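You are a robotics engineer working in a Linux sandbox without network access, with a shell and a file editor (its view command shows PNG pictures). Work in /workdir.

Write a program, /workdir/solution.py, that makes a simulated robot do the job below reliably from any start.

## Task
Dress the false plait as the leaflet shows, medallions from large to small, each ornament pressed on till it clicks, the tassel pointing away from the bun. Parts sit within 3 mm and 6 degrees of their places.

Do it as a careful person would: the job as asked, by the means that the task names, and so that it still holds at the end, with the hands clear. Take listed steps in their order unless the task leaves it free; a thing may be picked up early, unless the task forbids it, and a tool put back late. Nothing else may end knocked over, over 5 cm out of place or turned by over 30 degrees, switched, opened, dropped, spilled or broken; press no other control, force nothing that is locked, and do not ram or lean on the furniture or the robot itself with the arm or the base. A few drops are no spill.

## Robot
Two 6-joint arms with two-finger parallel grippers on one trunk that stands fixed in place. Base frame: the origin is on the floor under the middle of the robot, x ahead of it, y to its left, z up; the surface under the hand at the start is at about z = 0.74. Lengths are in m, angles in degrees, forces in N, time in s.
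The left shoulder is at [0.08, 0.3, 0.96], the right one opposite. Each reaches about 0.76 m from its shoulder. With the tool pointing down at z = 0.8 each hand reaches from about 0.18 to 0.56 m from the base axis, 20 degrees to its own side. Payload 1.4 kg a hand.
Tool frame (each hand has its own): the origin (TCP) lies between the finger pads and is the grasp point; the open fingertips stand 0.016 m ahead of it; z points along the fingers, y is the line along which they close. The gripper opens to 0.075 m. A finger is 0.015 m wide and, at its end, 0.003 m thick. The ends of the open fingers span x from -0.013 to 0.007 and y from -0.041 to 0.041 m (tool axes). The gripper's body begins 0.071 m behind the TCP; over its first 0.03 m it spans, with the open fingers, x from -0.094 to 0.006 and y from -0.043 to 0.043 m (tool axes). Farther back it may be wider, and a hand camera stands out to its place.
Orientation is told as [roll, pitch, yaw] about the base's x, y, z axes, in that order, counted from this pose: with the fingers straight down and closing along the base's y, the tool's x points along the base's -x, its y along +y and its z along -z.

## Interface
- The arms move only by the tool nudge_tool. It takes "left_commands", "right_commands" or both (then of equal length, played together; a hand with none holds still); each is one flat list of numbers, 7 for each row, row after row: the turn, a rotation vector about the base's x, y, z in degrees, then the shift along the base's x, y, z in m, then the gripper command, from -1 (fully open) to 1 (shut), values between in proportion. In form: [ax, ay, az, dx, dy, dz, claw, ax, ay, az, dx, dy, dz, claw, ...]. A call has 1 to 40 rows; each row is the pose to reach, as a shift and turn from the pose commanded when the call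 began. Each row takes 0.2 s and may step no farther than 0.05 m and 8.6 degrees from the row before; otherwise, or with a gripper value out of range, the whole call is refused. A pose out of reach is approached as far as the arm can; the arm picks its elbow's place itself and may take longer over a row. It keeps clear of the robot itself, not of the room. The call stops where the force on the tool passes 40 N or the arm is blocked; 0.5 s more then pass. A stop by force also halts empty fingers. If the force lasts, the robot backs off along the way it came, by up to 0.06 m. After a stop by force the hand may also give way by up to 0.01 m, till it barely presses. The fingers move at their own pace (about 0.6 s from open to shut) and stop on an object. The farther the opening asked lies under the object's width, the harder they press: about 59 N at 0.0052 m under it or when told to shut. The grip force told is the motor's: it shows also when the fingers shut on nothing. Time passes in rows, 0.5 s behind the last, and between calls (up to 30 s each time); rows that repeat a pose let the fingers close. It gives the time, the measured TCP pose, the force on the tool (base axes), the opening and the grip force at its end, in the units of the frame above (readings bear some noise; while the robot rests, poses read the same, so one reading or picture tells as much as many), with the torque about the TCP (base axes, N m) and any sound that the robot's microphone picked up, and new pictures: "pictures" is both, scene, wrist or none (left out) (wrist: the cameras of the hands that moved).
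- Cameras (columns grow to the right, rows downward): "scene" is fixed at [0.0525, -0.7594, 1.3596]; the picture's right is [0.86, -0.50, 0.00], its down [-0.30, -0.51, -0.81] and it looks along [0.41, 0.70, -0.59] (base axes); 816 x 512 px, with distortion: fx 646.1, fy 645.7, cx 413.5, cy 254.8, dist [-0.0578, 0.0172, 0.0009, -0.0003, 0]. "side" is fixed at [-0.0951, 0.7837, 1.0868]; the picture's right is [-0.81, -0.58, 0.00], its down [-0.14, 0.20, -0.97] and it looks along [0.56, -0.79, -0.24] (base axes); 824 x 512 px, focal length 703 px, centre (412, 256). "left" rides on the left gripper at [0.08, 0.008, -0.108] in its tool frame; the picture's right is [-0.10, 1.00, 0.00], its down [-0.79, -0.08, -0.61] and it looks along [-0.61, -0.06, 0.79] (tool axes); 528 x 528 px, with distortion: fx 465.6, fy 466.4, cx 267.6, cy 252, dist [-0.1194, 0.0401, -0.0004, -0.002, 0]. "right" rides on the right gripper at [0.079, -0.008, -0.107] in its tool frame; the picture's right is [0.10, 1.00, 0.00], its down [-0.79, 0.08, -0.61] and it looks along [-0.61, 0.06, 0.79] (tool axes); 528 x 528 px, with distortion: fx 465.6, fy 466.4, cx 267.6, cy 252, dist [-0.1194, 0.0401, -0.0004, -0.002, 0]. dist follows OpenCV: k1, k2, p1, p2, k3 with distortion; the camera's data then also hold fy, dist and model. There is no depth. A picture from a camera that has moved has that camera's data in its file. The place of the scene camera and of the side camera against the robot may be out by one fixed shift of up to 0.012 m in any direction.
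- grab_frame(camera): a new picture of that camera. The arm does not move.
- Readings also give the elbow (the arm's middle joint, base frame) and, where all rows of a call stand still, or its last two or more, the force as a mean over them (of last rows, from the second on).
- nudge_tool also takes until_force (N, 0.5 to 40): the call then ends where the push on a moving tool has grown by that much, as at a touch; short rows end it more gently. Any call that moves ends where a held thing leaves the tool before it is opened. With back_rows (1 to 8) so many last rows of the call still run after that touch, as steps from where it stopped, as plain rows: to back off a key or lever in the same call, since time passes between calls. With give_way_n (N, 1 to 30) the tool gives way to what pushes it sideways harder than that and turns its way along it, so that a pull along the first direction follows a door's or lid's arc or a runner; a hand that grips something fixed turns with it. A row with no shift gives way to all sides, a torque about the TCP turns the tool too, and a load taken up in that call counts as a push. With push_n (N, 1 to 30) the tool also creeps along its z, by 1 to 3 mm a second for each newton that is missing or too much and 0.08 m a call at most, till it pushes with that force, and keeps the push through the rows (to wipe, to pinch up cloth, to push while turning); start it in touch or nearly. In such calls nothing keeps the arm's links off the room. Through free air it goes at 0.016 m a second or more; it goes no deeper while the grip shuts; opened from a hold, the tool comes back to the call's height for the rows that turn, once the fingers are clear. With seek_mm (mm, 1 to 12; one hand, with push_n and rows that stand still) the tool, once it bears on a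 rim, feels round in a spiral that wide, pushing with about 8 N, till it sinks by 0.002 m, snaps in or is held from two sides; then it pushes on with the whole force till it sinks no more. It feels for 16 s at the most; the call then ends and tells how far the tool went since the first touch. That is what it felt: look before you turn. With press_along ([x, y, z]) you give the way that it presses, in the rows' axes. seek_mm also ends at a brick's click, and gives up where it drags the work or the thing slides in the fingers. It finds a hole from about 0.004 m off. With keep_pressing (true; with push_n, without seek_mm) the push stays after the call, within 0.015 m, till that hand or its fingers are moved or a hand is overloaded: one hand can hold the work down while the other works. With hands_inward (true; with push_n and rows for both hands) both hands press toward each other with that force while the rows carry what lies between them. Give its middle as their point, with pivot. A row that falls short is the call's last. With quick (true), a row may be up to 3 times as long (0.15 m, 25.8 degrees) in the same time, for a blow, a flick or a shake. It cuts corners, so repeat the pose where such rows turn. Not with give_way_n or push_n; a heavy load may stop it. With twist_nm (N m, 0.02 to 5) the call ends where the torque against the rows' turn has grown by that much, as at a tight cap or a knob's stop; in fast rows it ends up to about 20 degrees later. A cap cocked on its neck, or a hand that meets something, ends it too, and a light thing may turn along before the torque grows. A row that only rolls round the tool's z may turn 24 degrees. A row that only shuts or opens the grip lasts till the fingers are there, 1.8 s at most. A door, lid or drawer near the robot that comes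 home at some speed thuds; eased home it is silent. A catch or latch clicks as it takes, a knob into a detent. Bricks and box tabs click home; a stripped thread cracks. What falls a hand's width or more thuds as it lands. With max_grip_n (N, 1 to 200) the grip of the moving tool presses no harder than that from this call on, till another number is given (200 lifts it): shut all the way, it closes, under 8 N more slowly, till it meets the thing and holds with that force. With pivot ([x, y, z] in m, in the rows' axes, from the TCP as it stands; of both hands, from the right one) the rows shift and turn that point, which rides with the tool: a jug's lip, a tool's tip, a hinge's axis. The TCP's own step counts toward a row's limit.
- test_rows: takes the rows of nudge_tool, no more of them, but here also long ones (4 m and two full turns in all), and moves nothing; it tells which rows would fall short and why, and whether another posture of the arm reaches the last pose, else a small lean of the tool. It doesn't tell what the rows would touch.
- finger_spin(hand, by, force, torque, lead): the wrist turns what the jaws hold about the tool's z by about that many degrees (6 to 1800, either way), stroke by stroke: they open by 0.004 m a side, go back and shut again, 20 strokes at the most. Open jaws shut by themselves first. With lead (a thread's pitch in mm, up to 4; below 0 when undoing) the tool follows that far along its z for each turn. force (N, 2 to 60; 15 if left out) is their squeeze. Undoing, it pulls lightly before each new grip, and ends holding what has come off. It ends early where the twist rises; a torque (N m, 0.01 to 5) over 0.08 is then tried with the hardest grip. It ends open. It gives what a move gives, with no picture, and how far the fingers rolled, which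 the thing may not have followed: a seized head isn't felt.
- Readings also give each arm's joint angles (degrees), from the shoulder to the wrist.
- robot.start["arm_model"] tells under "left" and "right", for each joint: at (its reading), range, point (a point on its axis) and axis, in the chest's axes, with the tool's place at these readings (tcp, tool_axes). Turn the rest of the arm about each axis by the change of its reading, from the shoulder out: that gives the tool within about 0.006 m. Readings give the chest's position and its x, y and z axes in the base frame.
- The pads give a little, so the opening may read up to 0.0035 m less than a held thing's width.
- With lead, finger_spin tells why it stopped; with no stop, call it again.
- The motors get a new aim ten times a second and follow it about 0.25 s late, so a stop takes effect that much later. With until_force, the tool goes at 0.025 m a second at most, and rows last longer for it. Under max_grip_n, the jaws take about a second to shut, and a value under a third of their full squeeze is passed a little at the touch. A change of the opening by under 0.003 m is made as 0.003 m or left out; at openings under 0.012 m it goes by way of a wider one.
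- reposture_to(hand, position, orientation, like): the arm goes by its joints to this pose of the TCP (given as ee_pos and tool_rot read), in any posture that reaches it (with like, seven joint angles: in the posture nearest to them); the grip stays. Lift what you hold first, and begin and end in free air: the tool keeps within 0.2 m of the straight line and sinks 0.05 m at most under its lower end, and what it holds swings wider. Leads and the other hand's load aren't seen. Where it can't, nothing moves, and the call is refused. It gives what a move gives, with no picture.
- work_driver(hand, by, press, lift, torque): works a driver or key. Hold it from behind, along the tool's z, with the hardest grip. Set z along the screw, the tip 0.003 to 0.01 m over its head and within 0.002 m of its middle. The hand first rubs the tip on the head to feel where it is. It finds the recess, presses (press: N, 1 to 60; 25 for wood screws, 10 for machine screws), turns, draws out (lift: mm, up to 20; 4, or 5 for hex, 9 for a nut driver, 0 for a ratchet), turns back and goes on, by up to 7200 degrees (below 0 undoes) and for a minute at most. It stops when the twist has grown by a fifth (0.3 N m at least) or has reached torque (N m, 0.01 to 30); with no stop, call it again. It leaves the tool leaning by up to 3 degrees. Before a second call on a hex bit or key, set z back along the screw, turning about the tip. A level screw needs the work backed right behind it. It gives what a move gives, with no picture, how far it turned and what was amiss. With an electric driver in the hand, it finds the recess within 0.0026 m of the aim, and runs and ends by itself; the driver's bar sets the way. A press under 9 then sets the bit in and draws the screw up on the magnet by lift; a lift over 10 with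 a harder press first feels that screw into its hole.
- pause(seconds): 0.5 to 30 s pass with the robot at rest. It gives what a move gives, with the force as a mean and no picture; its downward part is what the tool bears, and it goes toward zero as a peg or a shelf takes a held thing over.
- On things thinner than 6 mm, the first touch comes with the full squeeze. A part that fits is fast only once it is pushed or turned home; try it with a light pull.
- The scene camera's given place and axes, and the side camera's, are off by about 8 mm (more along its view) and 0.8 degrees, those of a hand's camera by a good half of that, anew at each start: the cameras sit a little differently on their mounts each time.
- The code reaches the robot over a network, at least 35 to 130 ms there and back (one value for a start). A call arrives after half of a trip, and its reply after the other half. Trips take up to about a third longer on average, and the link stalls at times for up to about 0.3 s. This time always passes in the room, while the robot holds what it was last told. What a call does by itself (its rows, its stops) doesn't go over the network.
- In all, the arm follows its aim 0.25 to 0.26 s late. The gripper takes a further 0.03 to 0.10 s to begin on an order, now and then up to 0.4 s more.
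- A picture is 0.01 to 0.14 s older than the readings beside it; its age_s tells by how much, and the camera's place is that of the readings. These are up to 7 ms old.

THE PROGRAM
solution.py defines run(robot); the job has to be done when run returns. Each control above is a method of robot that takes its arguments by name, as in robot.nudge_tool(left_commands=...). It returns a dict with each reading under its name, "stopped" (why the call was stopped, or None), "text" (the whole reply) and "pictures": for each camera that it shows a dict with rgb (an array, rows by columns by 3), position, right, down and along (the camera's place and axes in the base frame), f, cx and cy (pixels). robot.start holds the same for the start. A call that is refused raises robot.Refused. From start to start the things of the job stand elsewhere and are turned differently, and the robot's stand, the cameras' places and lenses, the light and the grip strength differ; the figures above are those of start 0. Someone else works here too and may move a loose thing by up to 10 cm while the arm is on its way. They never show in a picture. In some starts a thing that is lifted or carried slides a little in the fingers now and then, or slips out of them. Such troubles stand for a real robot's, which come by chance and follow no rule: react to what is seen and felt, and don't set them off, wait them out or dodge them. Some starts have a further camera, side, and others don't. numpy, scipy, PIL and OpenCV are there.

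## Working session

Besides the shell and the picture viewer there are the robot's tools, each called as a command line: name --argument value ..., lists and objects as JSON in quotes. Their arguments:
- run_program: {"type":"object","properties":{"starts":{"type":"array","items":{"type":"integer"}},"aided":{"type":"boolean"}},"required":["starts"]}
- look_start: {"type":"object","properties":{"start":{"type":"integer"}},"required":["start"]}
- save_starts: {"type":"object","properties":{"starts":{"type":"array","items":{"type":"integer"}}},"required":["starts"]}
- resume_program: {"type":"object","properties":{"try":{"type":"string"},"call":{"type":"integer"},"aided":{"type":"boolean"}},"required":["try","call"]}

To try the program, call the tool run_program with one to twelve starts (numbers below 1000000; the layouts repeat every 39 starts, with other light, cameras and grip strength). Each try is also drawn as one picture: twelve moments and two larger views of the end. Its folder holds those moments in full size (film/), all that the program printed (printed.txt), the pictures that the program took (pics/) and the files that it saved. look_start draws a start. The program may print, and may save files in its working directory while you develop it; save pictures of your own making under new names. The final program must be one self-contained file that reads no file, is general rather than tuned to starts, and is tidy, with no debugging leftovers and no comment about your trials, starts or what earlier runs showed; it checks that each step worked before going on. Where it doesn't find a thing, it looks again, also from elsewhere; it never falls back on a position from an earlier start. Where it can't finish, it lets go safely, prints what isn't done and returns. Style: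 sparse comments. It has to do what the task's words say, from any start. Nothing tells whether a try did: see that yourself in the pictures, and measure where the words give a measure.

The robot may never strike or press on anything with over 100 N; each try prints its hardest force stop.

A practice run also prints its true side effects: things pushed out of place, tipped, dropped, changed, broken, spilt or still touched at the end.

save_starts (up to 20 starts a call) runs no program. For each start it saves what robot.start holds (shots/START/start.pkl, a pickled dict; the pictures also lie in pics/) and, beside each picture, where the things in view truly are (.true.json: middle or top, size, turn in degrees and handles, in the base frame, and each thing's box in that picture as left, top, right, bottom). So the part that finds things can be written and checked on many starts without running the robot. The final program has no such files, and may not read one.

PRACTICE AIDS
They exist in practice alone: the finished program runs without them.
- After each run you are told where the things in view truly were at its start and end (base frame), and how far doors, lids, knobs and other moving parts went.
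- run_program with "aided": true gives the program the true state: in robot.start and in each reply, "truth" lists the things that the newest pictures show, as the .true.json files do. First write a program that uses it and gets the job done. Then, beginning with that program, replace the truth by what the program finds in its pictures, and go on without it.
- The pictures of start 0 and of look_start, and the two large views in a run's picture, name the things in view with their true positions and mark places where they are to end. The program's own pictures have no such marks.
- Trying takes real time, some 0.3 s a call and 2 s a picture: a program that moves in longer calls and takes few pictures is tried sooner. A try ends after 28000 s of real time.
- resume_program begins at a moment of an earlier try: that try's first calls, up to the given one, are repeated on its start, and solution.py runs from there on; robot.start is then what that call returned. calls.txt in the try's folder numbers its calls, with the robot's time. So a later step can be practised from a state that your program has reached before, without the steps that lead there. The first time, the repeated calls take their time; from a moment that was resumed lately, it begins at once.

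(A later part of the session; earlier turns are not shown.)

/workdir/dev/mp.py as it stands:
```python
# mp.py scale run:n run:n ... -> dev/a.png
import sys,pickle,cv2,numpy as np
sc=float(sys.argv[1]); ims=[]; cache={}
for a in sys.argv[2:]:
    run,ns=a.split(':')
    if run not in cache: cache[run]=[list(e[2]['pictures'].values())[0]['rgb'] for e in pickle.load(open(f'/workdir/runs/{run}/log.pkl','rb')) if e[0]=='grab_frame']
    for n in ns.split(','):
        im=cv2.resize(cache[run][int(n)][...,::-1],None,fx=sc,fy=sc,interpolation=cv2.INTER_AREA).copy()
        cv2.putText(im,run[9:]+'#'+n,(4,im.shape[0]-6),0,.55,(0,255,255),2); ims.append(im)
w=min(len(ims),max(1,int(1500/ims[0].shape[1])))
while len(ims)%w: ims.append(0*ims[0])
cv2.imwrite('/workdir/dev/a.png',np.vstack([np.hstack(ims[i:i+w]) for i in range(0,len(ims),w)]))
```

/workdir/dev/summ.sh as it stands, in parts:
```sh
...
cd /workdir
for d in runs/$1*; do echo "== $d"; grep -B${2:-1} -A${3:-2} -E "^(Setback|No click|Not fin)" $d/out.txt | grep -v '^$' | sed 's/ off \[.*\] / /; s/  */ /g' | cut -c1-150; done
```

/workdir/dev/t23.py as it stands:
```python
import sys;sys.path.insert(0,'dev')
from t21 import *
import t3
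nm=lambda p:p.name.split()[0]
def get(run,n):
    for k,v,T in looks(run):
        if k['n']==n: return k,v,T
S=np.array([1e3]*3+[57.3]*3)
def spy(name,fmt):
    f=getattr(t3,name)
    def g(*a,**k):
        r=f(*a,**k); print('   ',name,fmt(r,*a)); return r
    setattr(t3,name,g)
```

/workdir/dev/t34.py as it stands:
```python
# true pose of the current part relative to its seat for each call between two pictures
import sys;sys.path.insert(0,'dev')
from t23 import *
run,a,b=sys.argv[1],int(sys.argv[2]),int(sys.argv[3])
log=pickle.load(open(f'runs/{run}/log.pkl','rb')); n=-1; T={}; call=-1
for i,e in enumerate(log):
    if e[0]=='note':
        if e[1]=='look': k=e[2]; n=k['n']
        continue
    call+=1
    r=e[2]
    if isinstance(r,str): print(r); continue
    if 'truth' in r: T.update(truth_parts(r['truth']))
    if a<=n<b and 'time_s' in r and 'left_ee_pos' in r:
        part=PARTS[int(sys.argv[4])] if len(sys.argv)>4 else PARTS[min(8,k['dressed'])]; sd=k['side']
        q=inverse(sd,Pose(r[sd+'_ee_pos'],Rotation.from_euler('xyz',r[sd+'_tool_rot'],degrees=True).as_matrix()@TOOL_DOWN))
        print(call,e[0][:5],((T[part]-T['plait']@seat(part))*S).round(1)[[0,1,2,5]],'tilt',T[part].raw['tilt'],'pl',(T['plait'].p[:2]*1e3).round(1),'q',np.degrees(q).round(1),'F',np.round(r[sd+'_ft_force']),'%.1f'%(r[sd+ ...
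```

run_program --starts '[210,288,327,238,254,255,257,258,259,260,261,262]' --aided true

```text
start 210: the program ran to its end; ended at 661 s after 377 calls; force stops 0; side effects: none; picture: runs/026_start210/film.png
truly, at the start (base frame, m): false plait middle [0.443, -0.042, 0.759], turned -92.0 degrees; large head jewel middle [0.671, -0.45, 0.75], turned -91.0 degrees; sun ornament middle [0.496, 0.275, 0.75], turned -91.0 degrees; moon ornament middle [0.585, -0.364, 0.75], turned -91.0 degrees; large medallion middle [0.584, 0.361, 0.75], turned -91.0 degrees; large medallion middle [0.584, 0.276, 0.75], turned -91.0 degrees; medium medallion middle [0.677, -0.365, 0.75], turned -91.0 degrees; small medallion middle [0.498, 0.365, 0.75], turned -91.0 degrees; small medallion middle [0.539, 0.319, 0.75], turned -91.0 degrees; plait tassel middle [0.592, -0.442, 0.754], turned -91.0 degrees; folded uniform t-shirt middle [0.29, 0.605, 0.771], turned -89.0 degrees; drinking spout middle [0.268, -0.63, 0.755], turned 90.0 degrees; school bottle middle [0.418, -0.68, 0.813], turned -90.0 degrees; screw lid middle [0.323, -0.695, 0.761], turned 90.0 degrees; dust cap middle [0.218, -0.705, 0.764], turned 90.0 degrees; jewellery tray middle [0.632, -0.409, 0.745], turned -91.0 degrees
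truly, at the end (base frame, m): false plait middle [0.443, -0.042, 0.759], turned -92.0 degrees; large head jewel middle [0.447, 0.1, 0.779], turned -92.0 degrees; sun ornament middle [0.474, 0.144, 0.779], turned -92.0 degrees; moon ornament middle [0.422, 0.146, 0.779], turned -92.0 degrees; large medallion middle [0.445, 0.033, 0.779], turned -92.0 degrees; large medallion middle [0.443, -0.021, 0.779], turned -91.0 degrees; medium medallion middle [0.442, -0.07, 0.779], turned -92.0 degrees; small medallion middle [0.441, -0.114, 0.779], turned -92.0 degrees; small medallion middle [0.44, -0.153, 0.779], turned -91.0 degrees; plait tassel middle [0.438, -0.211, 0.782], turned -91.0 degrees; folded uniform t-shirt middle [0.29, 0.605, 0.771], turned -89.0 degrees; drinking spout middle [0.268, -0.63, 0.755], turned 90.0 degrees; jewellery tray middle [0.542, 0.319, 0.745], turned -91.0 degrees; school bottle middle [0.418, -0.68, 0.813], turned -90.0 degrees; screw lid middle [0.323, -0.695, 0.761], turned 90.0 degrees; dust cap middle [0.218, -0.705, 0.764], turned 90.0 degrees
Setback c203 the third medallion is held too near its edge
Setback c337 the fingers can't get down beside the tassel

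start 288: the program ran to its end; ended at 660 s after 371 calls; force stops 0; side effects: none; picture: runs/026_start288/film.png
truly, at the start (base frame, m): false plait middle [0.443, -0.042, 0.759], turned -92.0 degrees; large head jewel middle [0.671, -0.45, 0.75], turned -91.0 degrees; sun ornament middle [0.496, 0.275, 0.75], turned -91.0 degrees; moon ornament middle [0.585, -0.364, 0.75], turned -91.0 degrees; large medallion middle [0.584, 0.361, 0.75], turned -91.0 degrees; large medallion middle [0.584, 0.276, 0.75], turned -91.0 degrees; medium medallion middle [0.677, -0.365, 0.75], turned -91.0 degrees; small medallion middle [0.498, 0.365, 0.75], turned -91.0 degrees; small medallion middle [0.539, 0.319, 0.75], turned -91.0 degrees; plait tassel middle [0.592, -0.442, 0.754], turned -91.0 degrees; folded uniform t-shirt middle [0.29, 0.605, 0.771], turned -89.0 degrees; folded uniform t-shirt middle [0.293, 0.609, 0.75], turned -91.0 degrees; plait leaflet middle [0.693, -0.059, 0.873], turned -87.0 degrees
truly, at the end (base frame, m): false plait middle [0.442, -0.042, 0.759], turned -92.0 degrees; large head jewel middle [0.446, 0.1, 0.779], turned -92.0 degrees; sun ornament middle [0.474, 0.144, 0.779], turned -92.0 degrees; moon ornament middle [0.422, 0.146, 0.779], turned -92.0 degrees; large medallion middle [0.444, 0.033, 0.779], turned -92.0 degrees; large medallion middle [0.442, -0.021, 0.779], turned -92.0 degrees; medium medallion middle [0.441, -0.07, 0.779], turned -92.0 degrees; small medallion middle [0.439, -0.114, 0.779], turned -91.0 degrees; small medallion middle [0.438, -0.153, 0.779], turned -91.0 degrees; plait tassel middle [0.437, -0.211, 0.782], turned -91.0 degrees; folded uniform t-shirt middle [0.29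, 0.605, 0.771], turned -89.0 degrees; folded uniform t-shirt middle [0.293, 0.609, 0.75], turned -91.0 degrees; jewellery tray middle [0.542, 0.319, 0.745], turned -91.0 degrees; school bottle middle [0.418, -0.68, 0.813], turned -90.0 degrees; jewellery tray middle [0.632, -0.409, 0.745], turned -91.0 degrees
Setback c71 the moon can't be set down with this hold
Setback c328 the fingers can't get down beside the tassel

start 327: the program ran to its end; ended at 645 s after 348 calls; force stops 0; side effects: none; picture: runs/026_start327/film.png
truly, at the start (base frame, m): false plait middle [0.443, -0.042, 0.759], turned -92.0 degrees; large head jewel middle [0.671, -0.45, 0.75], turned -91.0 degrees; sun ornament middle [0.496, 0.275, 0.75], turned -91.0 degrees; moon ornament middle [0.585, -0.364, 0.75], turned -91.0 degrees; large medallion middle [0.584, 0.361, 0.75], turned -91.0 degrees; large medallion middle [0.584, 0.276, 0.75], turned -91.0 degrees; medium medallion middle [0.677, -0.365, 0.75], turned -91.0 degrees; small medallion middle [0.498, 0.365, 0.75], turned -91.0 degrees; small medallion middle [0.539, 0.319, 0.75], turned -91.0 degrees; plait tassel middle [0.592, -0.442, 0.754], turned -91.0 degrees; folded uniform t-shirt middle [0.29, 0.605, 0.771], turned -89.0 degrees; drinking spout middle [0.268, -0.63, 0.755], turned 90.0 degrees; school bottle middle [0.418, -0.68, 0.813], turned -90.0 degrees; screw lid middle [0.323, -0.695, 0.761], turned 90.0 degrees; dust cap middle [0.218, -0.705, 0.764], turned 90.0 degrees; jewellery tray middle [0.632, -0.409, 0.745], turned -91.0 degrees
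truly, at the end (base frame, m): false plait middle [0.443, -0.042, 0.759], turned -92.0 degrees; large head jewel middle [0.447, 0.1, 0.779], turned -91.0 degrees; sun ornament middle [0.474, 0.144, 0.779], turned -91.0 degrees; moon ornament middle [0.422, 0.146, 0.779], turned -91.0 degrees; large medallion middle [0.445, 0.033, 0.779], turned -91.0 degrees; large medallion middle [0.443, -0.021, 0.779], turned -92.0 degrees; medium medallion middle [0.442, -0.07, 0.779], turned -91.0 degrees; small medallion middle [0.44, -0.114, 0.779], turned -92.0 degrees; small medallion middle [0.439, -0.153, 0.779], turned -91.0 degrees; plait tassel middle [0.437, -0.211, 0.782], turned -92.0 degrees; drinking spout middle [0.268, -0.63, 0.755], turned 90.0 degrees; jewellery tray middle [0.542, 0.319, 0.745], turned -91.0 degrees; school bottle middle [0.418, -0.68, 0.813], turned -90.0 degrees; screw lid middle [0.323, -0.695, 0.761], turned 90.0 degrees; dust cap middle [0.218, -0.705, 0.764], turned 90.0 degrees; jewellery tray middle [0.632, -0.409, 0.745], turned -91.0 degrees
Setback c50 the moon is not where it was

start 238: the program ran to its end; ended at 677 s after 376 calls; force stops 0; side effects: none; picture: runs/026_start238/film.png
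truly, at the start (base frame, m): false plait middle [0.513, -0.16, 0.759], turned -88.0 degrees; large head jewel middle [0.576, -0.547, 0.75], turned -87.0 degrees; sun ornament middle [0.522, 0.141, 0.75], turned -86.0 degrees; moon ornament middle [0.485, -0.466, 0.75], turned -87.0 degrees; large medallion middle [0.603, 0.233, 0.75], turned -86.0 degrees; large medallion middle [0.61, 0.149, 0.75], turned -86.0 degrees; medium medallion middle [0.577, -0.461, 0.75], turned -87.0 degrees; small medallion middle [0.516, 0.231, 0.75], turned -86.0 degrees; small medallion middle [0.561, 0.188, 0.75], turned -86.0 degrees; plait tassel middle [0.496, -0.544, 0.754], turned -87.0 degrees; folded uniform t-shirt middle [0.34, 0.505, 0.771], turned -89.0 degrees; folded uniform t-shirt middle [0.343, 0.509, 0.75], turned -91.0 degrees; drinking spout middle [0.318, -0.73, 0.755], turned 90.0 degrees; jewellery tray middle [0.534, -0.509, 0.745], turned -87.0 degrees; screw lid middle [0.373, -0.795, 0.761], turned 90.0 degrees; school bottle middle [0.468, -0.78, 0.813], turned -90.0 degrees
truly, at the end (base frame, m): false plait middle [0.513, -0.159, 0.759], turned -88.0 degrees; large head jewel middle [0.509, -0.017, 0.779], turned -89.0 degrees; sun ornament middle [0.534, 0.028, 0.779], turned -88.0 degrees; moon ornament middle [0.482, 0.027, 0.779], turned -89.0 degrees; large medallion middle [0.511, -0.084, 0.779], turned -89.0 degrees; large medallion middle [0.513, -0.138, 0.779], turned -88.0 degrees; medium medallion middle [0.514, -0.187, 0.779], turned -88.0 degrees; small medallion middle [0.515, -0.231, 0.779], turned -87.0 degrees; small medallion middle [0.516, -0.27, 0.779], turned -88.0 degrees; plait tassel middle [0.518, -0.328, 0.782],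 turned -88.0 degrees; folded uniform t-shirt middle [0.34, 0.505, 0.771], turned -89.0 degrees; folded uniform t-shirt middle [0.343, 0.509, 0.75], turned -91.0 degrees; jewellery tray middle [0.534, -0.509, 0.745], turned -87.0 degrees; jewellery tray middle [0.564, 0.189, 0.745], turned -86.0 degrees; drinking spout middle [0.318, -0.73, 0.755], turned 90.0 degrees

start 254: the program ran to its end; ended at 754 s after 415 calls; force stops 0; side effects: none; picture: runs/026_start254/film.png
truly, at the start (base frame, m): false plait middle [0.501, -0.102, 0.759], turned -88.0 degrees; large head jewel middle [0.538, -0.498, 0.75], turned -84.0 degrees; sun ornament middle [0.427, 0.203, 0.75], turned -91.0 degrees; moon ornament middle [0.443, -0.422, 0.75], turned -84.0 degrees; large medallion middle [0.515, 0.289, 0.75], turned -91.0 degrees; large medallion middle [0.515, 0.204, 0.75], turned -91.0 degrees; medium medallion middle [0.535, -0.413, 0.75], turned -84.0 degrees; small medallion middle [0.428, 0.293, 0.75], turned -91.0 degrees; small medallion middle [0.469, 0.247, 0.75], turned -91.0 degrees; plait tassel middle [0.458, -0.499, 0.754], turned -84.0 degrees; jewellery tray middle [0.472, 0.247, 0.745], turned -91.0 degrees; jewellery tray middle [0.494, -0.462, 0.745], turned -84.0 degrees; drinking spout middle [0.268, -0.68, 0.755], turned 90.0 degrees; school bottle middle [0.418, -0.73, 0.813], turned -90.0 degrees; screw lid middle [0.323, -0.745, 0.761], turned 90.0 degrees; dust cap middle [0.218, -0.755, 0.764], turned 90.0 degrees
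truly, at the end (base frame, m): false plait middle [0.501, -0.102, 0.759], turned -87.0 degrees; large head jewel middle [0.494, 0.039, 0.779], turned -87.0 degrees; sun ornament middle [0.518, 0.086, 0.779], turned -87.0 degrees; moon ornament middle [0.466, 0.083, 0.779], turned -87.0 degrees; large medallion middle [0.498, -0.028, 0.779], turned -87.0 degrees; large medallion middle [0.5, -0.081, 0.779], turned -87.0 degrees; medium medallion middle [0.502, -0.13, 0.779], turned -87.0 degrees; small medallion middle [0.504, -0.174, 0.779], turned -87.0 degrees; small medallion middle [0.506, -0.213, 0.779], turned -87.0 degrees; plait tassel middle [0.509, -0.271, 0.782], turned -87.0 degrees; folded uniform t-shirt middle [0.29, 0.555, 0.771], turned -89.0 degrees; jewellery tray middle [0.494, -0.462, 0.745], turned -84.0 degrees; jewellery tray middle [0.472, 0.247, 0.745], turned -91.0 degrees; drinking spout middle [0.268, -0.68, 0.755], turned 90.0 degrees; school bottle middle [0.418, -0.73, 0.813], turned -90.0 degrees; dust cap middle [0.218, -0.755, 0.764], turned 90.0 degrees
Setback c351 stopped in row 7 (right hand): the held thing left the tool; the commanded pose is now the measured one
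Setback c370 the tassel does not sit in the fingers

start 255: the program ran to its end; ended at 615 s after 351 calls; force stops 0; side effects: none; picture: runs/026_start255/film.png
truly, at the start (base frame, m): false plait middle [0.444, 0.008, 0.759], turned -96.0 degrees; large head jewel middle [0.598, -0.41, 0.75], turned -90.0 degrees; sun ornament middle [0.455, 0.323, 0.75], turned -87.0 degrees; moon ornament middle [0.512, -0.324, 0.75], turned -90.0 degrees; large medallion middle [0.537, 0.415, 0.75], turned -87.0 degrees; large medallion middle [0.543, 0.33, 0.75], turned -87.0 degrees; medium medallion middle [0.604, -0.325, 0.75], turned -90.0 degrees; small medallion middle [0.45, 0.413, 0.75], turned -87.0 degrees; small medallion middle [0.495, 0.37, 0.75], turned -87.0 degrees; plait tassel middle [0.518, -0.402, 0.754], turned -90.0 degrees; folded uniform t-shirt middle [0.24, 0.655, 0.771], turned -89.0 degrees; folded uniform t-shirt middle [0.243, 0.659, 0.75], turned -91.0 degrees; school bottle middle [0.368, -0.63, 0.813], turned -90.0 degrees; drinking spout middle [0.218, -0.58, 0.755], turned 90.0 degrees; screw lid middle [0.273, -0.645, 0.761], turned 90.0 degrees; dust cap middle [0.168, -0.655, 0.764], turned 90.0 degrees
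truly, at the end (base frame, m): false plait middle [0.444, 0.008, 0.759], turned -96.0 degrees; large head jewel middle [0.458, 0.149, 0.779], turned -96.0 degrees; sun ornament middle [0.489, 0.191, 0.779], turned -96.0 degrees; moon ornament middle [0.437, 0.196, 0.779], turned -95.0 degrees; large medallion middle [0.451, 0.082, 0.779], turned -96.0 degrees; large medallion middle [0.446, 0.029, 0.779], turned -96.0 degrees; medium medallion middle [0.441, -0.02, 0.779], turned -96.0 degrees; small medallion middle [0.436, -0.064, 0.779], turned -96.0 degrees; small medallion middle [0.432, -0.103, 0.779], turned -96.0 degrees; plait tassel middle [0.427, -0.16, 0.782], turned -95.0 degrees; jewellery tray middle [0.498, 0.37, 0.745], turned -87.0 degrees; drinking spout middle [0.218, -0.58, 0.755], turned 90.0 degrees; school bottle middle [0.368, -0.63, 0.813], turned -90.0 degrees; screw lid middle [0.273, -0.645, 0.761], turned 90.0 degrees; jewellery tray middle [0.558, -0.369, 0.745], turned -90.0 degrees; folded uniform t-shirt middle [0.24, 0.655, 0.771], turned -89.0 degrees

start 257: the program ran to its end; ended at 533 s after 305 calls; force stops 0; side effects: none; picture: runs/026_start257/film.png
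truly, at the start (base frame, m): false plait middle [0.415, -0.011, 0.759], turned -91.0 degrees; large head jewel middle [0.477, -0.396, 0.75], turned -79.0 degrees; sun ornament middle [0.485, 0.316, 0.75], turned -96.0 degrees; moon ornament middle [0.376, -0.329, 0.75], turned -79.0 degrees; large medallion middle [0.581, 0.392, 0.75], turned -96.0 degrees; large medallion middle [0.572, 0.308, 0.75], turned -96.0 degrees; medium medallion middle [0.466, -0.312, 0.75], turned -79.0 degrees; small medallion middle [0.495, 0.405, 0.75], turned -96.0 degrees; small medallion middle [0.532, 0.356, 0.75], turned -96.0 degrees; plait tassel middle [0.397, -0.404, 0.754], turned -79.0 degrees; folded uniform t-shirt middle [0.24, 0.655, 0.771], turned -89.0 degrees; folded uniform t-shirt middle [0.243, 0.659, 0.75], turned -91.0 degrees; jewellery tray middle [0.431, -0.364, 0.745], turned -79.0 degrees; drinking spout middle [0.218, -0.58, 0.755], turned 90.0 degrees; school bottle middle [0.368, -0.63, 0.813], turned -90.0 degrees; screw lid middle [0.273, -0.645, 0.761], turned 90.0 degrees
truly, at the end (base frame, m): false plait middle [0.414, -0.011, 0.759], turned -91.0 degrees; large head jewel middle [0.417, 0.131, 0.779], turned -91.0 degrees; sun ornament middle [0.444, 0.175, 0.779], turned -92.0 degrees; moon ornament middle [0.392, 0.176, 0.779], turned -91.0 degrees; large medallion middle [0.416, 0.064, 0.779], turned -91.0 degrees; large medallion middle [0.415, 0.01, 0.779], turned -91.0 degrees; medium medallion middle [0.414, -0.039, 0.779], turned -91.0 degrees; small medallion middle [0.413, -0.083, 0.779], turned -91.0 degrees; small medallion middle [0.412, -0.122, 0.779], turned -91.0 degrees; plait tassel middle [0.412, -0.18, 0.782], turned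 -90.0 degrees; jewellery tray middle [0.431, -0.364, 0.745], turned -79.0 degrees; drinking spout middle [0.218, -0.58, 0.755], turned 90.0 degrees; school bottle middle [0.368, -0.63, 0.813], turned -90.0 degrees; jewellery tray middle [0.535, 0.355, 0.745], turned -96.0 degrees; screw lid middle [0.273, -0.645, 0.761], turned 90.0 degrees; folded uniform t-shirt middle [0.24, 0.655, 0.771], turned -89.0 degrees

start 258: the program ran to its end; ended at 529 s after 309 calls; force stops 0; side effects: none; picture: runs/026_start258/film.png
truly, at the start (base frame, m): false plait middle [0.415, -0.064, 0.759], turned -94.0 degrees; large head jewel middle [0.553, -0.443, 0.75], turned -82.0 degrees; sun ornament middle [0.427, 0.265, 0.75], turned -94.0 degrees; moon ornament middle [0.455, -0.371, 0.75], turned -82.0 degrees; large medallion middle [0.519, 0.347, 0.75], turned -94.0 degrees; large medallion middle [0.515, 0.262, 0.75], turned -94.0 degrees; medium medallion middle [0.546, -0.358, 0.75], turned -82.0 degrees; small medallion middle [0.433, 0.355, 0.75], turned -94.0 degrees; small medallion middle [0.472, 0.308, 0.75], turned -94.0 degrees; plait tassel middle [0.473, -0.447, 0.754], turned -82.0 degrees; jewellery tray middle [0.475, 0.307, 0.745], turned -94.0 degrees; drinking spout middle [0.218, -0.63, 0.755], turned 90.0 degrees; school bottle middle [0.368, -0.68, 0.813], turned -90.0 degrees; jewellery tray middle [0.508, -0.409, 0.745], turned -82.0 degrees; screw lid middle [0.273, -0.695, 0.761], turned 90.0 degrees; dust cap middle [0.168, -0.705, 0.764], turned 90.0 degrees
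truly, at the end (base frame, m): false plait middle [0.415, -0.064, 0.759], turned -94.0 degrees; large head jewel middle [0.424, 0.078, 0.779], turned -94.0 degrees; sun ornament middle [0.453, 0.121, 0.779], turned -94.0 degrees; moon ornament middle [0.401, 0.124, 0.779], turned -94.0 degrees; large medallion middle [0.42, 0.011, 0.779], turned -94.0 degrees; large medallion middle [0.416, -0.043, 0.779], turned -94.0 degrees; medium medallion middle [0.413, -0.092, 0.779], turned -94.0 degrees; small medallion middle [0.41, -0.136, 0.779], turned -94.0 degrees; small medallion middle [0.408, -0.175, 0.779], turned -93.0 degrees; plait tassel middle [0.404, -0.233, 0.782], turned -94.0 degrees; jewellery tray middle [0.475, 0.307, 0.745], turned -94.0 degrees; jewellery tray middle [0.508, -0.409, 0.745], turned -82.0 degrees; folded uniform t-shirt middle [0.24, 0.605, 0.771], turned -89.0 degrees; folded uniform t-shirt middle [0.243, 0.609, 0.75], turned -91.0 degrees; school bottle middle [0.368, -0.68, 0.813], turned -90.0 degrees; screw lid middle [0.273, -0.695, 0.761], turned 90.0 degrees
Setback c84 the sun has moved

start 259: the program ran to its end; ended at 510 s after 265 calls; force stops 0; side effects: none; picture: runs/026_start259/film.png
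truly, at the start (base frame, m): false plait middle [0.329, -0.06, 0.759], turned -84.0 degrees; large head jewel middle [0.458, -0.458, 0.75], turned -89.0 degrees; sun ornament middle [0.324, 0.28, 0.75], turned -91.0 degrees; moon ornament middle [0.37, -0.375, 0.75], turned -89.0 degrees; large medallion middle [0.413, 0.365, 0.75], turned -91.0 degrees; large medallion middle [0.412, 0.28, 0.75], turned -91.0 degrees; medium medallion middle [0.462, -0.373, 0.75], turned -89.0 degrees; small medallion middle [0.326, 0.37, 0.75], turned -91.0 degrees; small medallion middle [0.367, 0.324, 0.75], turned -91.0 degrees; plait tassel middle [0.378, -0.453, 0.754], turned -89.0 degrees; jewellery tray middle [0.37, 0.324, 0.745], turned -91.0 degrees; jewellery tray middle [0.417, -0.419, 0.745], turned -89.0 degrees; school bottle middle [0.268, -0.68, 0.813], turned -90.0 degrees; drinking spout middle [0.118, -0.63, 0.755], turned 90.0 degrees; screw lid middle [0.173, -0.695, 0.761], turned 90.0 degrees; plait leaflet middle [0.531, -0.033, 0.873], turned -89.0 degrees
truly, at the end (base frame, m): false plait middle [0.33, -0.059, 0.759], turned -84.0 degrees; large head jewel middle [0.315, 0.082, 0.779], turned -83.0 degrees; sun ornament middle [0.336, 0.13, 0.779], turned -83.0 degrees; moon ornament middle [0.284, 0.124, 0.779], turned -84.0 degrees; large medallion middle [0.322, 0.016, 0.779], turned -84.0 degrees; large medallion middle [0.328, -0.038, 0.779], turned -84.0 degrees; medium medallion middle [0.333, -0.087, 0.779], turned -84.0 degrees; small medallion middle [0.338, -0.131, 0.779], turned -84.0 degrees; small medallion middle [0.342, -0.169, 0.779], turned -83.0 degrees; plait tassel middle [0.348, -0.227, 0.782], turned -84.0 degrees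; jewellery tray middle [0.37, 0.324, 0.745], turned -91.0 degrees; jewellery tray middle [0.417, -0.419, 0.745], turned -89.0 degrees; folded uniform t-shirt middle [0.14, 0.605, 0.771], turned -89.0 degrees; school bottle middle [0.268, -0.68, 0.813], turned -90.0 degrees; drinking spout middle [0.118, -0.63, 0.755], turned 90.0 degrees; screw lid middle [0.173, -0.695, 0.761], turned 90.0 degrees

start 260: the program ran to its end; ended at 703 s after 387 calls; force stops 0; side effects: none; picture: runs/026_start260/film.png
truly, at the start (base frame, m): false plait middle [0.504, -0.062, 0.759], turned -90.0 degrees; large head jewel middle [0.613, -0.436, 0.75], turned -90.0 degrees; sun ornament middle [0.472, 0.275, 0.75], turned -96.0 degrees; moon ornament middle [0.526, -0.352, 0.75], turned -90.0 degrees; large medallion middle [0.568, 0.352, 0.75], turned -96.0 degrees; large medallion middle [0.56, 0.267, 0.75], turned -96.0 degrees; medium medallion middle [0.618, -0.351, 0.75], turned -90.0 degrees; small medallion middle [0.481, 0.364, 0.75], turned -96.0 degrees; small medallion middle [0.519, 0.315, 0.75], turned -96.0 degrees; plait tassel middle [0.533, -0.43, 0.754], turned -90.0 degrees; folded uniform t-shirt middle [0.29, 0.605, 0.771], turned -89.0 degrees; folded uniform t-shirt middle [0.293, 0.609, 0.75], turned -91.0 degrees; drinking spout middle [0.268, -0.63, 0.755], turned 90.0 degrees; school bottle middle [0.418, -0.68, 0.813], turned -90.0 degrees; screw lid middle [0.323, -0.695, 0.761], turned 90.0 degrees; dust cap middle [0.218, -0.705, 0.764], turned 90.0 degrees
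truly, at the end (base frame, m): false plait middle [0.504, -0.061, 0.759], turned -90.0 degrees; large head jewel middle [0.504, 0.081, 0.779], turned -89.0 degrees; sun ornament middle [0.53, 0.126, 0.779], turned -90.0 degrees; moon ornament middle [0.478, 0.126, 0.779], turned -90.0 degrees; large medallion middle [0.504, 0.014, 0.779], turned -90.0 degrees; large medallion middle [0.504, -0.04, 0.779], turned -90.0 degrees; medium medallion middle [0.504, -0.089, 0.779], turned -90.0 degrees; small medallion middle [0.504, -0.133, 0.779], turned -89.0 degrees; small medallion middle [0.504, -0.172, 0.779], turned -90.0 degrees; plait tassel middle [0.504, -0.23, 0.782], turned -89.0 degrees; folded uniform t-shirt middle [0.29, 0.605, 0.771], turned -89.0 degrees; folded uniform t-shirt middle [0.293, 0.609, 0.75], turned -91.0 degrees; jewellery tray middle [0.522, 0.314, 0.745], turned -96.0 degrees; drinking spout middle [0.268, -0.63, 0.755], turned 90.0 degrees; jewellery tray middle [0.573, -0.397, 0.745], turned -90.0 degrees; school bottle middle [0.418, -0.68, 0.813], turned -90.0 degrees
Rejected plait
Rejected plait

start 261: the program ran to its end; ended at 549 s after 323 calls; force stops 0; side effects: none; picture: runs/026_start261/film.png
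truly, at the start (base frame, m): false plait middle [0.385, 0.012, 0.759], turned -85.0 degrees; large head jewel middle [0.433, -0.399, 0.75], turned -85.0 degrees; sun ornament middle [0.433, 0.325, 0.75], turned -90.0 degrees; moon ornament middle [0.338, -0.322, 0.75], turned -85.0 degrees; large medallion middle [0.52, 0.412, 0.75], turned -90.0 degrees; large medallion middle [0.521, 0.327, 0.75], turned -90.0 degrees; medium medallion middle [0.43, -0.314, 0.75], turned -85.0 degrees; small medallion middle [0.433, 0.415, 0.75], turned -90.0 degrees; small medallion middle [0.475, 0.37, 0.75], turned -90.0 degrees; plait tassel middle [0.353, -0.4, 0.754], turned -85.0 degrees; folded uniform t-shirt middle [0.19, 0.655, 0.771], turned -89.0 degrees; folded uniform t-shirt middle [0.193, 0.659, 0.75], turned -91.0 degrees; jewellery tray middle [0.389, -0.363, 0.745], turned -85.0 degrees; school bottle middle [0.318, -0.63, 0.813], turned -90.0 degrees; drinking spout middle [0.168, -0.58, 0.755], turned 90.0 degrees; screw lid middle [0.223, -0.645, 0.761], turned 90.0 degrees
truly, at the end (base frame, m): false plait middle [0.385, 0.011, 0.759], turned -85.0 degrees; large head jewel middle [0.372, 0.153, 0.779], turned -84.0 degrees; sun ornament middle [0.394, 0.2, 0.779], turned -85.0 degrees; moon ornament middle [0.342, 0.195, 0.779], turned -85.0 degrees; large medallion middle [0.378, 0.086, 0.779], turned -85.0 degrees; large medallion middle [0.383, 0.032, 0.779], turned -85.0 degrees; medium medallion middle [0.388, -0.016, 0.779], turned -84.0 degrees; small medallion middle [0.392, -0.06, 0.779], turned -85.0 degrees; small medallion middle [0.396, -0.099, 0.779], turned -85.0 degrees; plait tassel middle [0.402, -0.157, 0.782], turned -84.0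 degrees; jewellery tray middle [0.39, -0.363, 0.745], turned -85.0 degrees; jewellery tray middle [0.478, 0.37, 0.745], turned -90.0 degrees; school bottle middle [0.318, -0.63, 0.813], turned -90.0 degrees; drinking spout middle [0.168, -0.58, 0.755], turned 90.0 degrees; screw lid middle [0.223, -0.645, 0.761], turned 90.0 degrees; folded uniform t-shirt middle [0.19, 0.655, 0.771], turned -89.0 degrees

start 262: the program ran to its end; ended at 577 s after 307 calls; force stops 0; side effects: none; picture: runs/026_start262/film.png
truly, at the start (base frame, m): false plait middle [0.459, -0.044, 0.759], turned -93.0 degrees; large head jewel middle [0.546, -0.451, 0.75], turned -85.0 degrees; sun ornament middle [0.499, 0.271, 0.75], turned -85.0 degrees; moon ornament middle [0.452, -0.374, 0.75], turned -85.0 degrees; large medallion middle [0.578, 0.366, 0.75], turned -85.0 degrees; large medallion middle [0.587, 0.281, 0.75], turned -85.0 degrees; medium medallion middle [0.543, -0.366, 0.75], turned -85.0 degrees; small medallion middle [0.491, 0.361, 0.75], turned -85.0 degrees; small medallion middle [0.537, 0.32, 0.75], turned -85.0 degrees; plait tassel middle [0.466, -0.451, 0.754], turned -85.0 degrees; jewellery tray middle [0.54, 0.32, 0.745], turned -85.0 degrees; drinking spout middle [0.268, -0.63, 0.755], turned 90.0 degrees; jewellery tray middle [0.503, -0.415, 0.745], turned -85.0 degrees; school bottle middle [0.418, -0.68, 0.813], turned -90.0 degrees; folded uniform t-shirt middle [0.29, 0.605, 0.771], turned -89.0 degrees; folded uniform t-shirt middle [0.293, 0.609, 0.75], turned -91.0 degrees
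truly, at the end (base frame, m): false plait middle [0.459, -0.044, 0.759], turned -92.0 degrees; large head jewel middle [0.465, 0.098, 0.779], turned -92.0 degrees; sun ornament middle [0.493, 0.142, 0.779], turned -92.0 degrees; moon ornament middle [0.441, 0.144, 0.779], turned -93.0 degrees; large medallion middle [0.462, 0.031, 0.779], turned -93.0 degrees; large medallion middle [0.46, -0.023, 0.779], turned -92.0 degrees; medium medallion middle [0.458, -0.071, 0.779], turned -92.0 degrees; small medallion middle [0.456, -0.115, 0.779], turned -92.0 degrees; small medallion middle [0.454, -0.154, 0.779], turned -92.0 degrees; plait tassel middle [0.452, -0.212, 0.782], turned -92.0 degrees; jewellery tray middle [0.503, -0.415, 0.745], turned -85.0 degrees; folded uniform t-shirt middle [0.29, 0.605, 0.771], turned -89.0 degrees; folded uniform t-shirt middle [0.293, 0.609, 0.75], turned -91.0 degrees; drinking spout middle [0.268, -0.63, 0.755], turned 90.0 degrees; jewellery tray middle [0.54, 0.32, 0.745], turned -85.0 degrees; school bottle middle [0.418, -0.68, 0.813], turned -90.0 degrees
```

```bash
cd /workdir; cp -r dev/src dev/src_v5
for s in 210 288 254; do echo == $s; grep -B7 -E "^(Setback)" runs/026_start$s/out.txt | grep -v '^$' | sed 's/ res \[.*\] / /; s/  */ /g' | cut -c1-120; done; grep -B2 -A2 Rejected runs/026_start260/out.txt | sed 's/  */ /g' | cut -c1-150;  python3 dev/t34.py 026_start254 349 372 tassel | awk 'NR<5 || NR>18' | cut -c1-140
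```

```text
== 210
 settle [-3.8 0.4 -0.1] -> [-3.8 1.4 -3. ] 2
 settle [ 0.1 -0.4 5. ] -> [-0.3 -0.2 -0.2] 4
#42 held change [-0.2 0.2 -0.5 -0. 0.1 -0.4] pinch in part [ 0.2 -0.1 -2.2] gap -1.0
 see plait 95.00 jump [-2.7 -1.7 -2.4 0.1 0. -0.1] 
#43 held change [-0. 0. 0. -0. -0. 0.] pinch in part [ 0.2 -0.1 -2.2] gap -1.0
 see plait 71.00 jump [-0. -0.4 -0.4 0. 0.9 -0.1] 
#44
Setback c203 the third medallion is held too near its edge
--
true fifth [0. 0.9 0.2 0. 0. 0. ] 0
plan tassel call 323 right [-46. 20. 0.] None
#68 see tassel 0.97 jump [-0.8 -1.5 6.2 -0.5 -0.4 -0.1] 
#69 see tassel 0.96 jump [-0.7 -0.6 -0.4 -0.6 -0.3 0. ] 
 settle [-0.6 1.4 -0. ] -> [-1.1 0.5 0.7] 2
 settle [1.6 0.3 7.9] -> [ 1.1 -1. 7.8] 6
Setback c337 the fingers can't get down beside the tassel
== 288
 settle [-0.5 0.1 -0. ] -> [-0.5 0.1 -0. ] 0
 settle [ 0.7 -0.7 2.5] -> [-0.4 -0.4 0.7] 5
#16 held change [-0.1 0.3 0.3 0.2 -1.3 0.6] pinch in part [ 0.4 -0.4 -2.8] gap -1.5
 see plait 62.00 jump [ 2.5 0.6 -1.4 0.9 -1.3 0.5] 
#17 held change [-0. -0. 0.1 0.4 -0.6 0. ] pinch in part [ 0.4 -0.4 -2.9] gap -1.5
 see plait 43.00 jump [0.8 1. 0.1 0. 0.3 0.4] 
Setback c71 the moon can't be set down with this hold
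--
true fifth [ 0.1 -0.1 0.2 0. 0. 1. ] 0
plan tassel call 314 right [-46. 20. 0.] None
#67 see tassel 0.97 jump [-2.5 -1.8 5.9 -0.8 -0.4 0. ] 
#68 see tassel 0.96 jump [-0.1 1. 0.3 -0.7 -0.5 0.1] 
 settle [-1.3 -0. -0. ] -> [0.4 0.2 0.5] 2
 settle [ 0.6 -0.3 7.5] -> [0.6 0.4 7.7] 6
Setback c328 the fingers can't get down beside the tassel
== 254
plan tassel call 339 right [-69. 12. 0.] None
#77 see tassel 0.97 jump [ 0.7 -0.9 0.5 -0.3 0.4 -0.5] 
#78 see tassel 0.97 jump [ 0. -0.8 -0.4 -0.5 0.3 -0.4] 
 settle [ 0.3 -0.5 0. ] -> [ 0.3 -0.5 0. ] 0
 settle [ 1.3 -0.2 3.4] -> [-0.2 0.3 0.3] 4
 ! stopped in row 7 (right hand): the held thing left the tool; the commanded pose is now the measured one
Setback c351 stopped in row 7 (right hand): the held thing left the tool; the commanded pose is now the measured one
#79 see tassel 0.97 jump [-12.8 -15.9 -61. -0.5 -0.4 6.7] 
plan tassel call 355 right [-92. 12. 0.] None
#80 see tassel 0.93 jump [ 2. -0.7 -2.9 -0.7 0.6 -0.1] 
#81 see tassel 0.92 jump [-0.1 -0.6 -0.4 -0.8 0.7 -0.3] 
 settle [-0.2 0.3 -0. ] -> [-0.2 0.3 -0. ] 0
 settle [2.1 0. 4.4] -> [-0.4 -0.2 -1. ] 6
#82
Setback c370 the tassel does not sit in the fingers
#54 held change [-0. -0. 0. -0.1 0. -0.1] pinch in part [-0.2 -0.5 -4. ] gap -1.2

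Rejected plait
#55 held change [ 0. -0. 0. 0. -0.3 0.2] pinch in part [-0.2 -0.5 -4. ] gap -1.2
 see plait 152.00 jump [-0.6 -0.4 1.1 0. 0.1 -0.1] res [ 0.1 -0. -0.6] off [0.4 0.1 0.2 1.3 0. 0.9] [ 8. -2. -2.] 
--
#66 held change [ 0.4 -0.2 0.9 0.2 0.4 0.7] pinch in part [-0.2 0. -5. ] gap -1.1

Rejected plait
#67 held change [-0.1 0. 0.1 -0.2 -0.1 -0.2] pinch in part [-0.2 0.1 -5. ] gap -1.1
 see plait 159.00 jump [-1.6 0.6 0.9 0.1 0.4 -0.1] res [-0.1 -0.1 -0.6] off [ 0.4 0.1 0.3 1.3 -0. 0.9] [ 8. -3. -2.] 
```

```bash
cd /workdir; cat dev/t34.py; python3 dev/mp.py 0.7 026_start210:43,44,69 026_start254:79,81,82 026_start260:54,66; grep -A14 "c370" runs/026_start254/out.txt | sed 's/ res \[.*\] / /; s/  */ /g' | cut -c1-120;  grep -A6 "c203" runs/026_start210/out.txt | sed 's/ res \[.*\] / /; s/  */ /g' | cut -c1-120; grep "plan tassel" runs/026_start{210,288,327}/out.txt
```

```text
# true pose of the current part relative to its seat for each call between two pictures
import sys;sys.path.insert(0,'dev')
from t23 import *
run,a,b=sys.argv[1],int(sys.argv[2]),int(sys.argv[3])
log=pickle.load(open(f'runs/{run}/log.pkl','rb')); n=-1; T={}; call=-1
for i,e in enumerate(log):
    if e[0]=='note':
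        if e[1]=='look': k=e[2]; n=k['n']
        continue
    call+=1
    r=e[2]
    if isinstance(r,str): print(r); continue
    if 'truth' in r: T.update(truth_parts(r['truth']))
    if a<=n<b and 'time_s' in r and 'left_ee_pos' in r:
        part=PARTS[int(sys.argv[4])] if len(sys.argv)>4 else PARTS[min(8,k['dressed'])]; sd=k['side']
        q=inverse(sd,Pose(r[sd+'_ee_pos'],Rotation.from_euler('xyz',r[sd+'_tool_rot'],degrees=True).as_matrix()@TOOL_DOWN))
        print(call,e[0][:5],((T[part]-T['plait']@seat(part))*S).round(1)[[0,1,2,5]],'tilt',T[part].raw['tilt'],'pl',(T['plait'].p[:2]*1e3).round(1),'q',np.degrees(q).round(1),'F',np.round(r[sd+'_ft_force']),'%.1f'%(r[sd+'_finger_gap']*1e3),r.get('heard') or '')
Setback c370 the tassel does not sit in the fingers
plan tassel call 374 right [-47. 20. 0.] None
#83 see tassel 0.97 jump [ 0. -1.5 0.8 -0.2 -0.2 -0.6] 
#84 see tassel 0.97 jump [-0.3 -0.4 -0.5 -0.2 0. -0.1] 
 settle [-0.6 0.2 0. ] -> [-0.6 0.2 0. ] 0
 settle [ 0.3 -0.8 3.7] -> [ 0.3 -0.4 1. ] 3
#85 held change [ 0.9 -1.2 1.3 0.5 -0.3 0.7] pinch in part [-0.7 -0.6 -4.1] gap -1.2
 see plait 93.00 jump [-0.7 -1.2 -1.1 0. 0.8 -0.1] 
#86 held change [ 0. -0.1 -0.1 -0. 0. 0.1] pinch in part [-0.8 -0.6 -4.1] gap -1.2
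 see plait 72.00 jump [-0.7 1.5 -0.1 0. 0.4 0.1] 
#87 held change [ 0. -0.1 -0. 0.2 -0.1 0. ] pinch in part [-0.9 -0.6 -4. ] gap -1.2
 see plait 62.00 jump [ 0.4 -0.2 0.1 0. 0.1 -0.1] 
 settle [ 1.6 -0.5 5.3] -> [ 0.5 -0.2 0.9] 5
 settle [ 0.5 -0.2 6.4] -> [0.7 0.8 4.5] 5
 press [-0.4 1.9 1.7] True 4
Setback c203 the third medallion is held too near its edge
plan third call 207 right [-16. 38. -0.] None
#45 see third 0.92 jump [ 1.2 -5.7 -8.1 -0.4 -0.3 1.6] 
#46 see third 0.90 jump [-0.3 0.3 -0.2 -0.3 -0. 0.1] 
 settle [-2.1 0.8 -0.1] -> [-0.6 0.2 0.5] 2
 settle [-2.8 0.8 1.1] -> [-0.3 -0. -0.5] 3
#47 held change [-0.1 0.2 -0.4 -0.7 -0.3 -0.6] pinch in part [ 0.1 -0.2 -2.6] gap -1.7
runs/026_start210/out.txt:plan tassel call 323 right [-46.  20.   0.] None
runs/026_start210/out.txt:plan tassel call 337 right [-61.  20.   0.] None
runs/026_start288/out.txt:plan tassel call 314 right [-46.  20.   0.] None
runs/026_start288/out.txt:plan tassel call 328 right [-61.  20.   0.] None
runs/026_start327/out.txt:plan tassel call 310 right [-61.  20.  -0.] None
```

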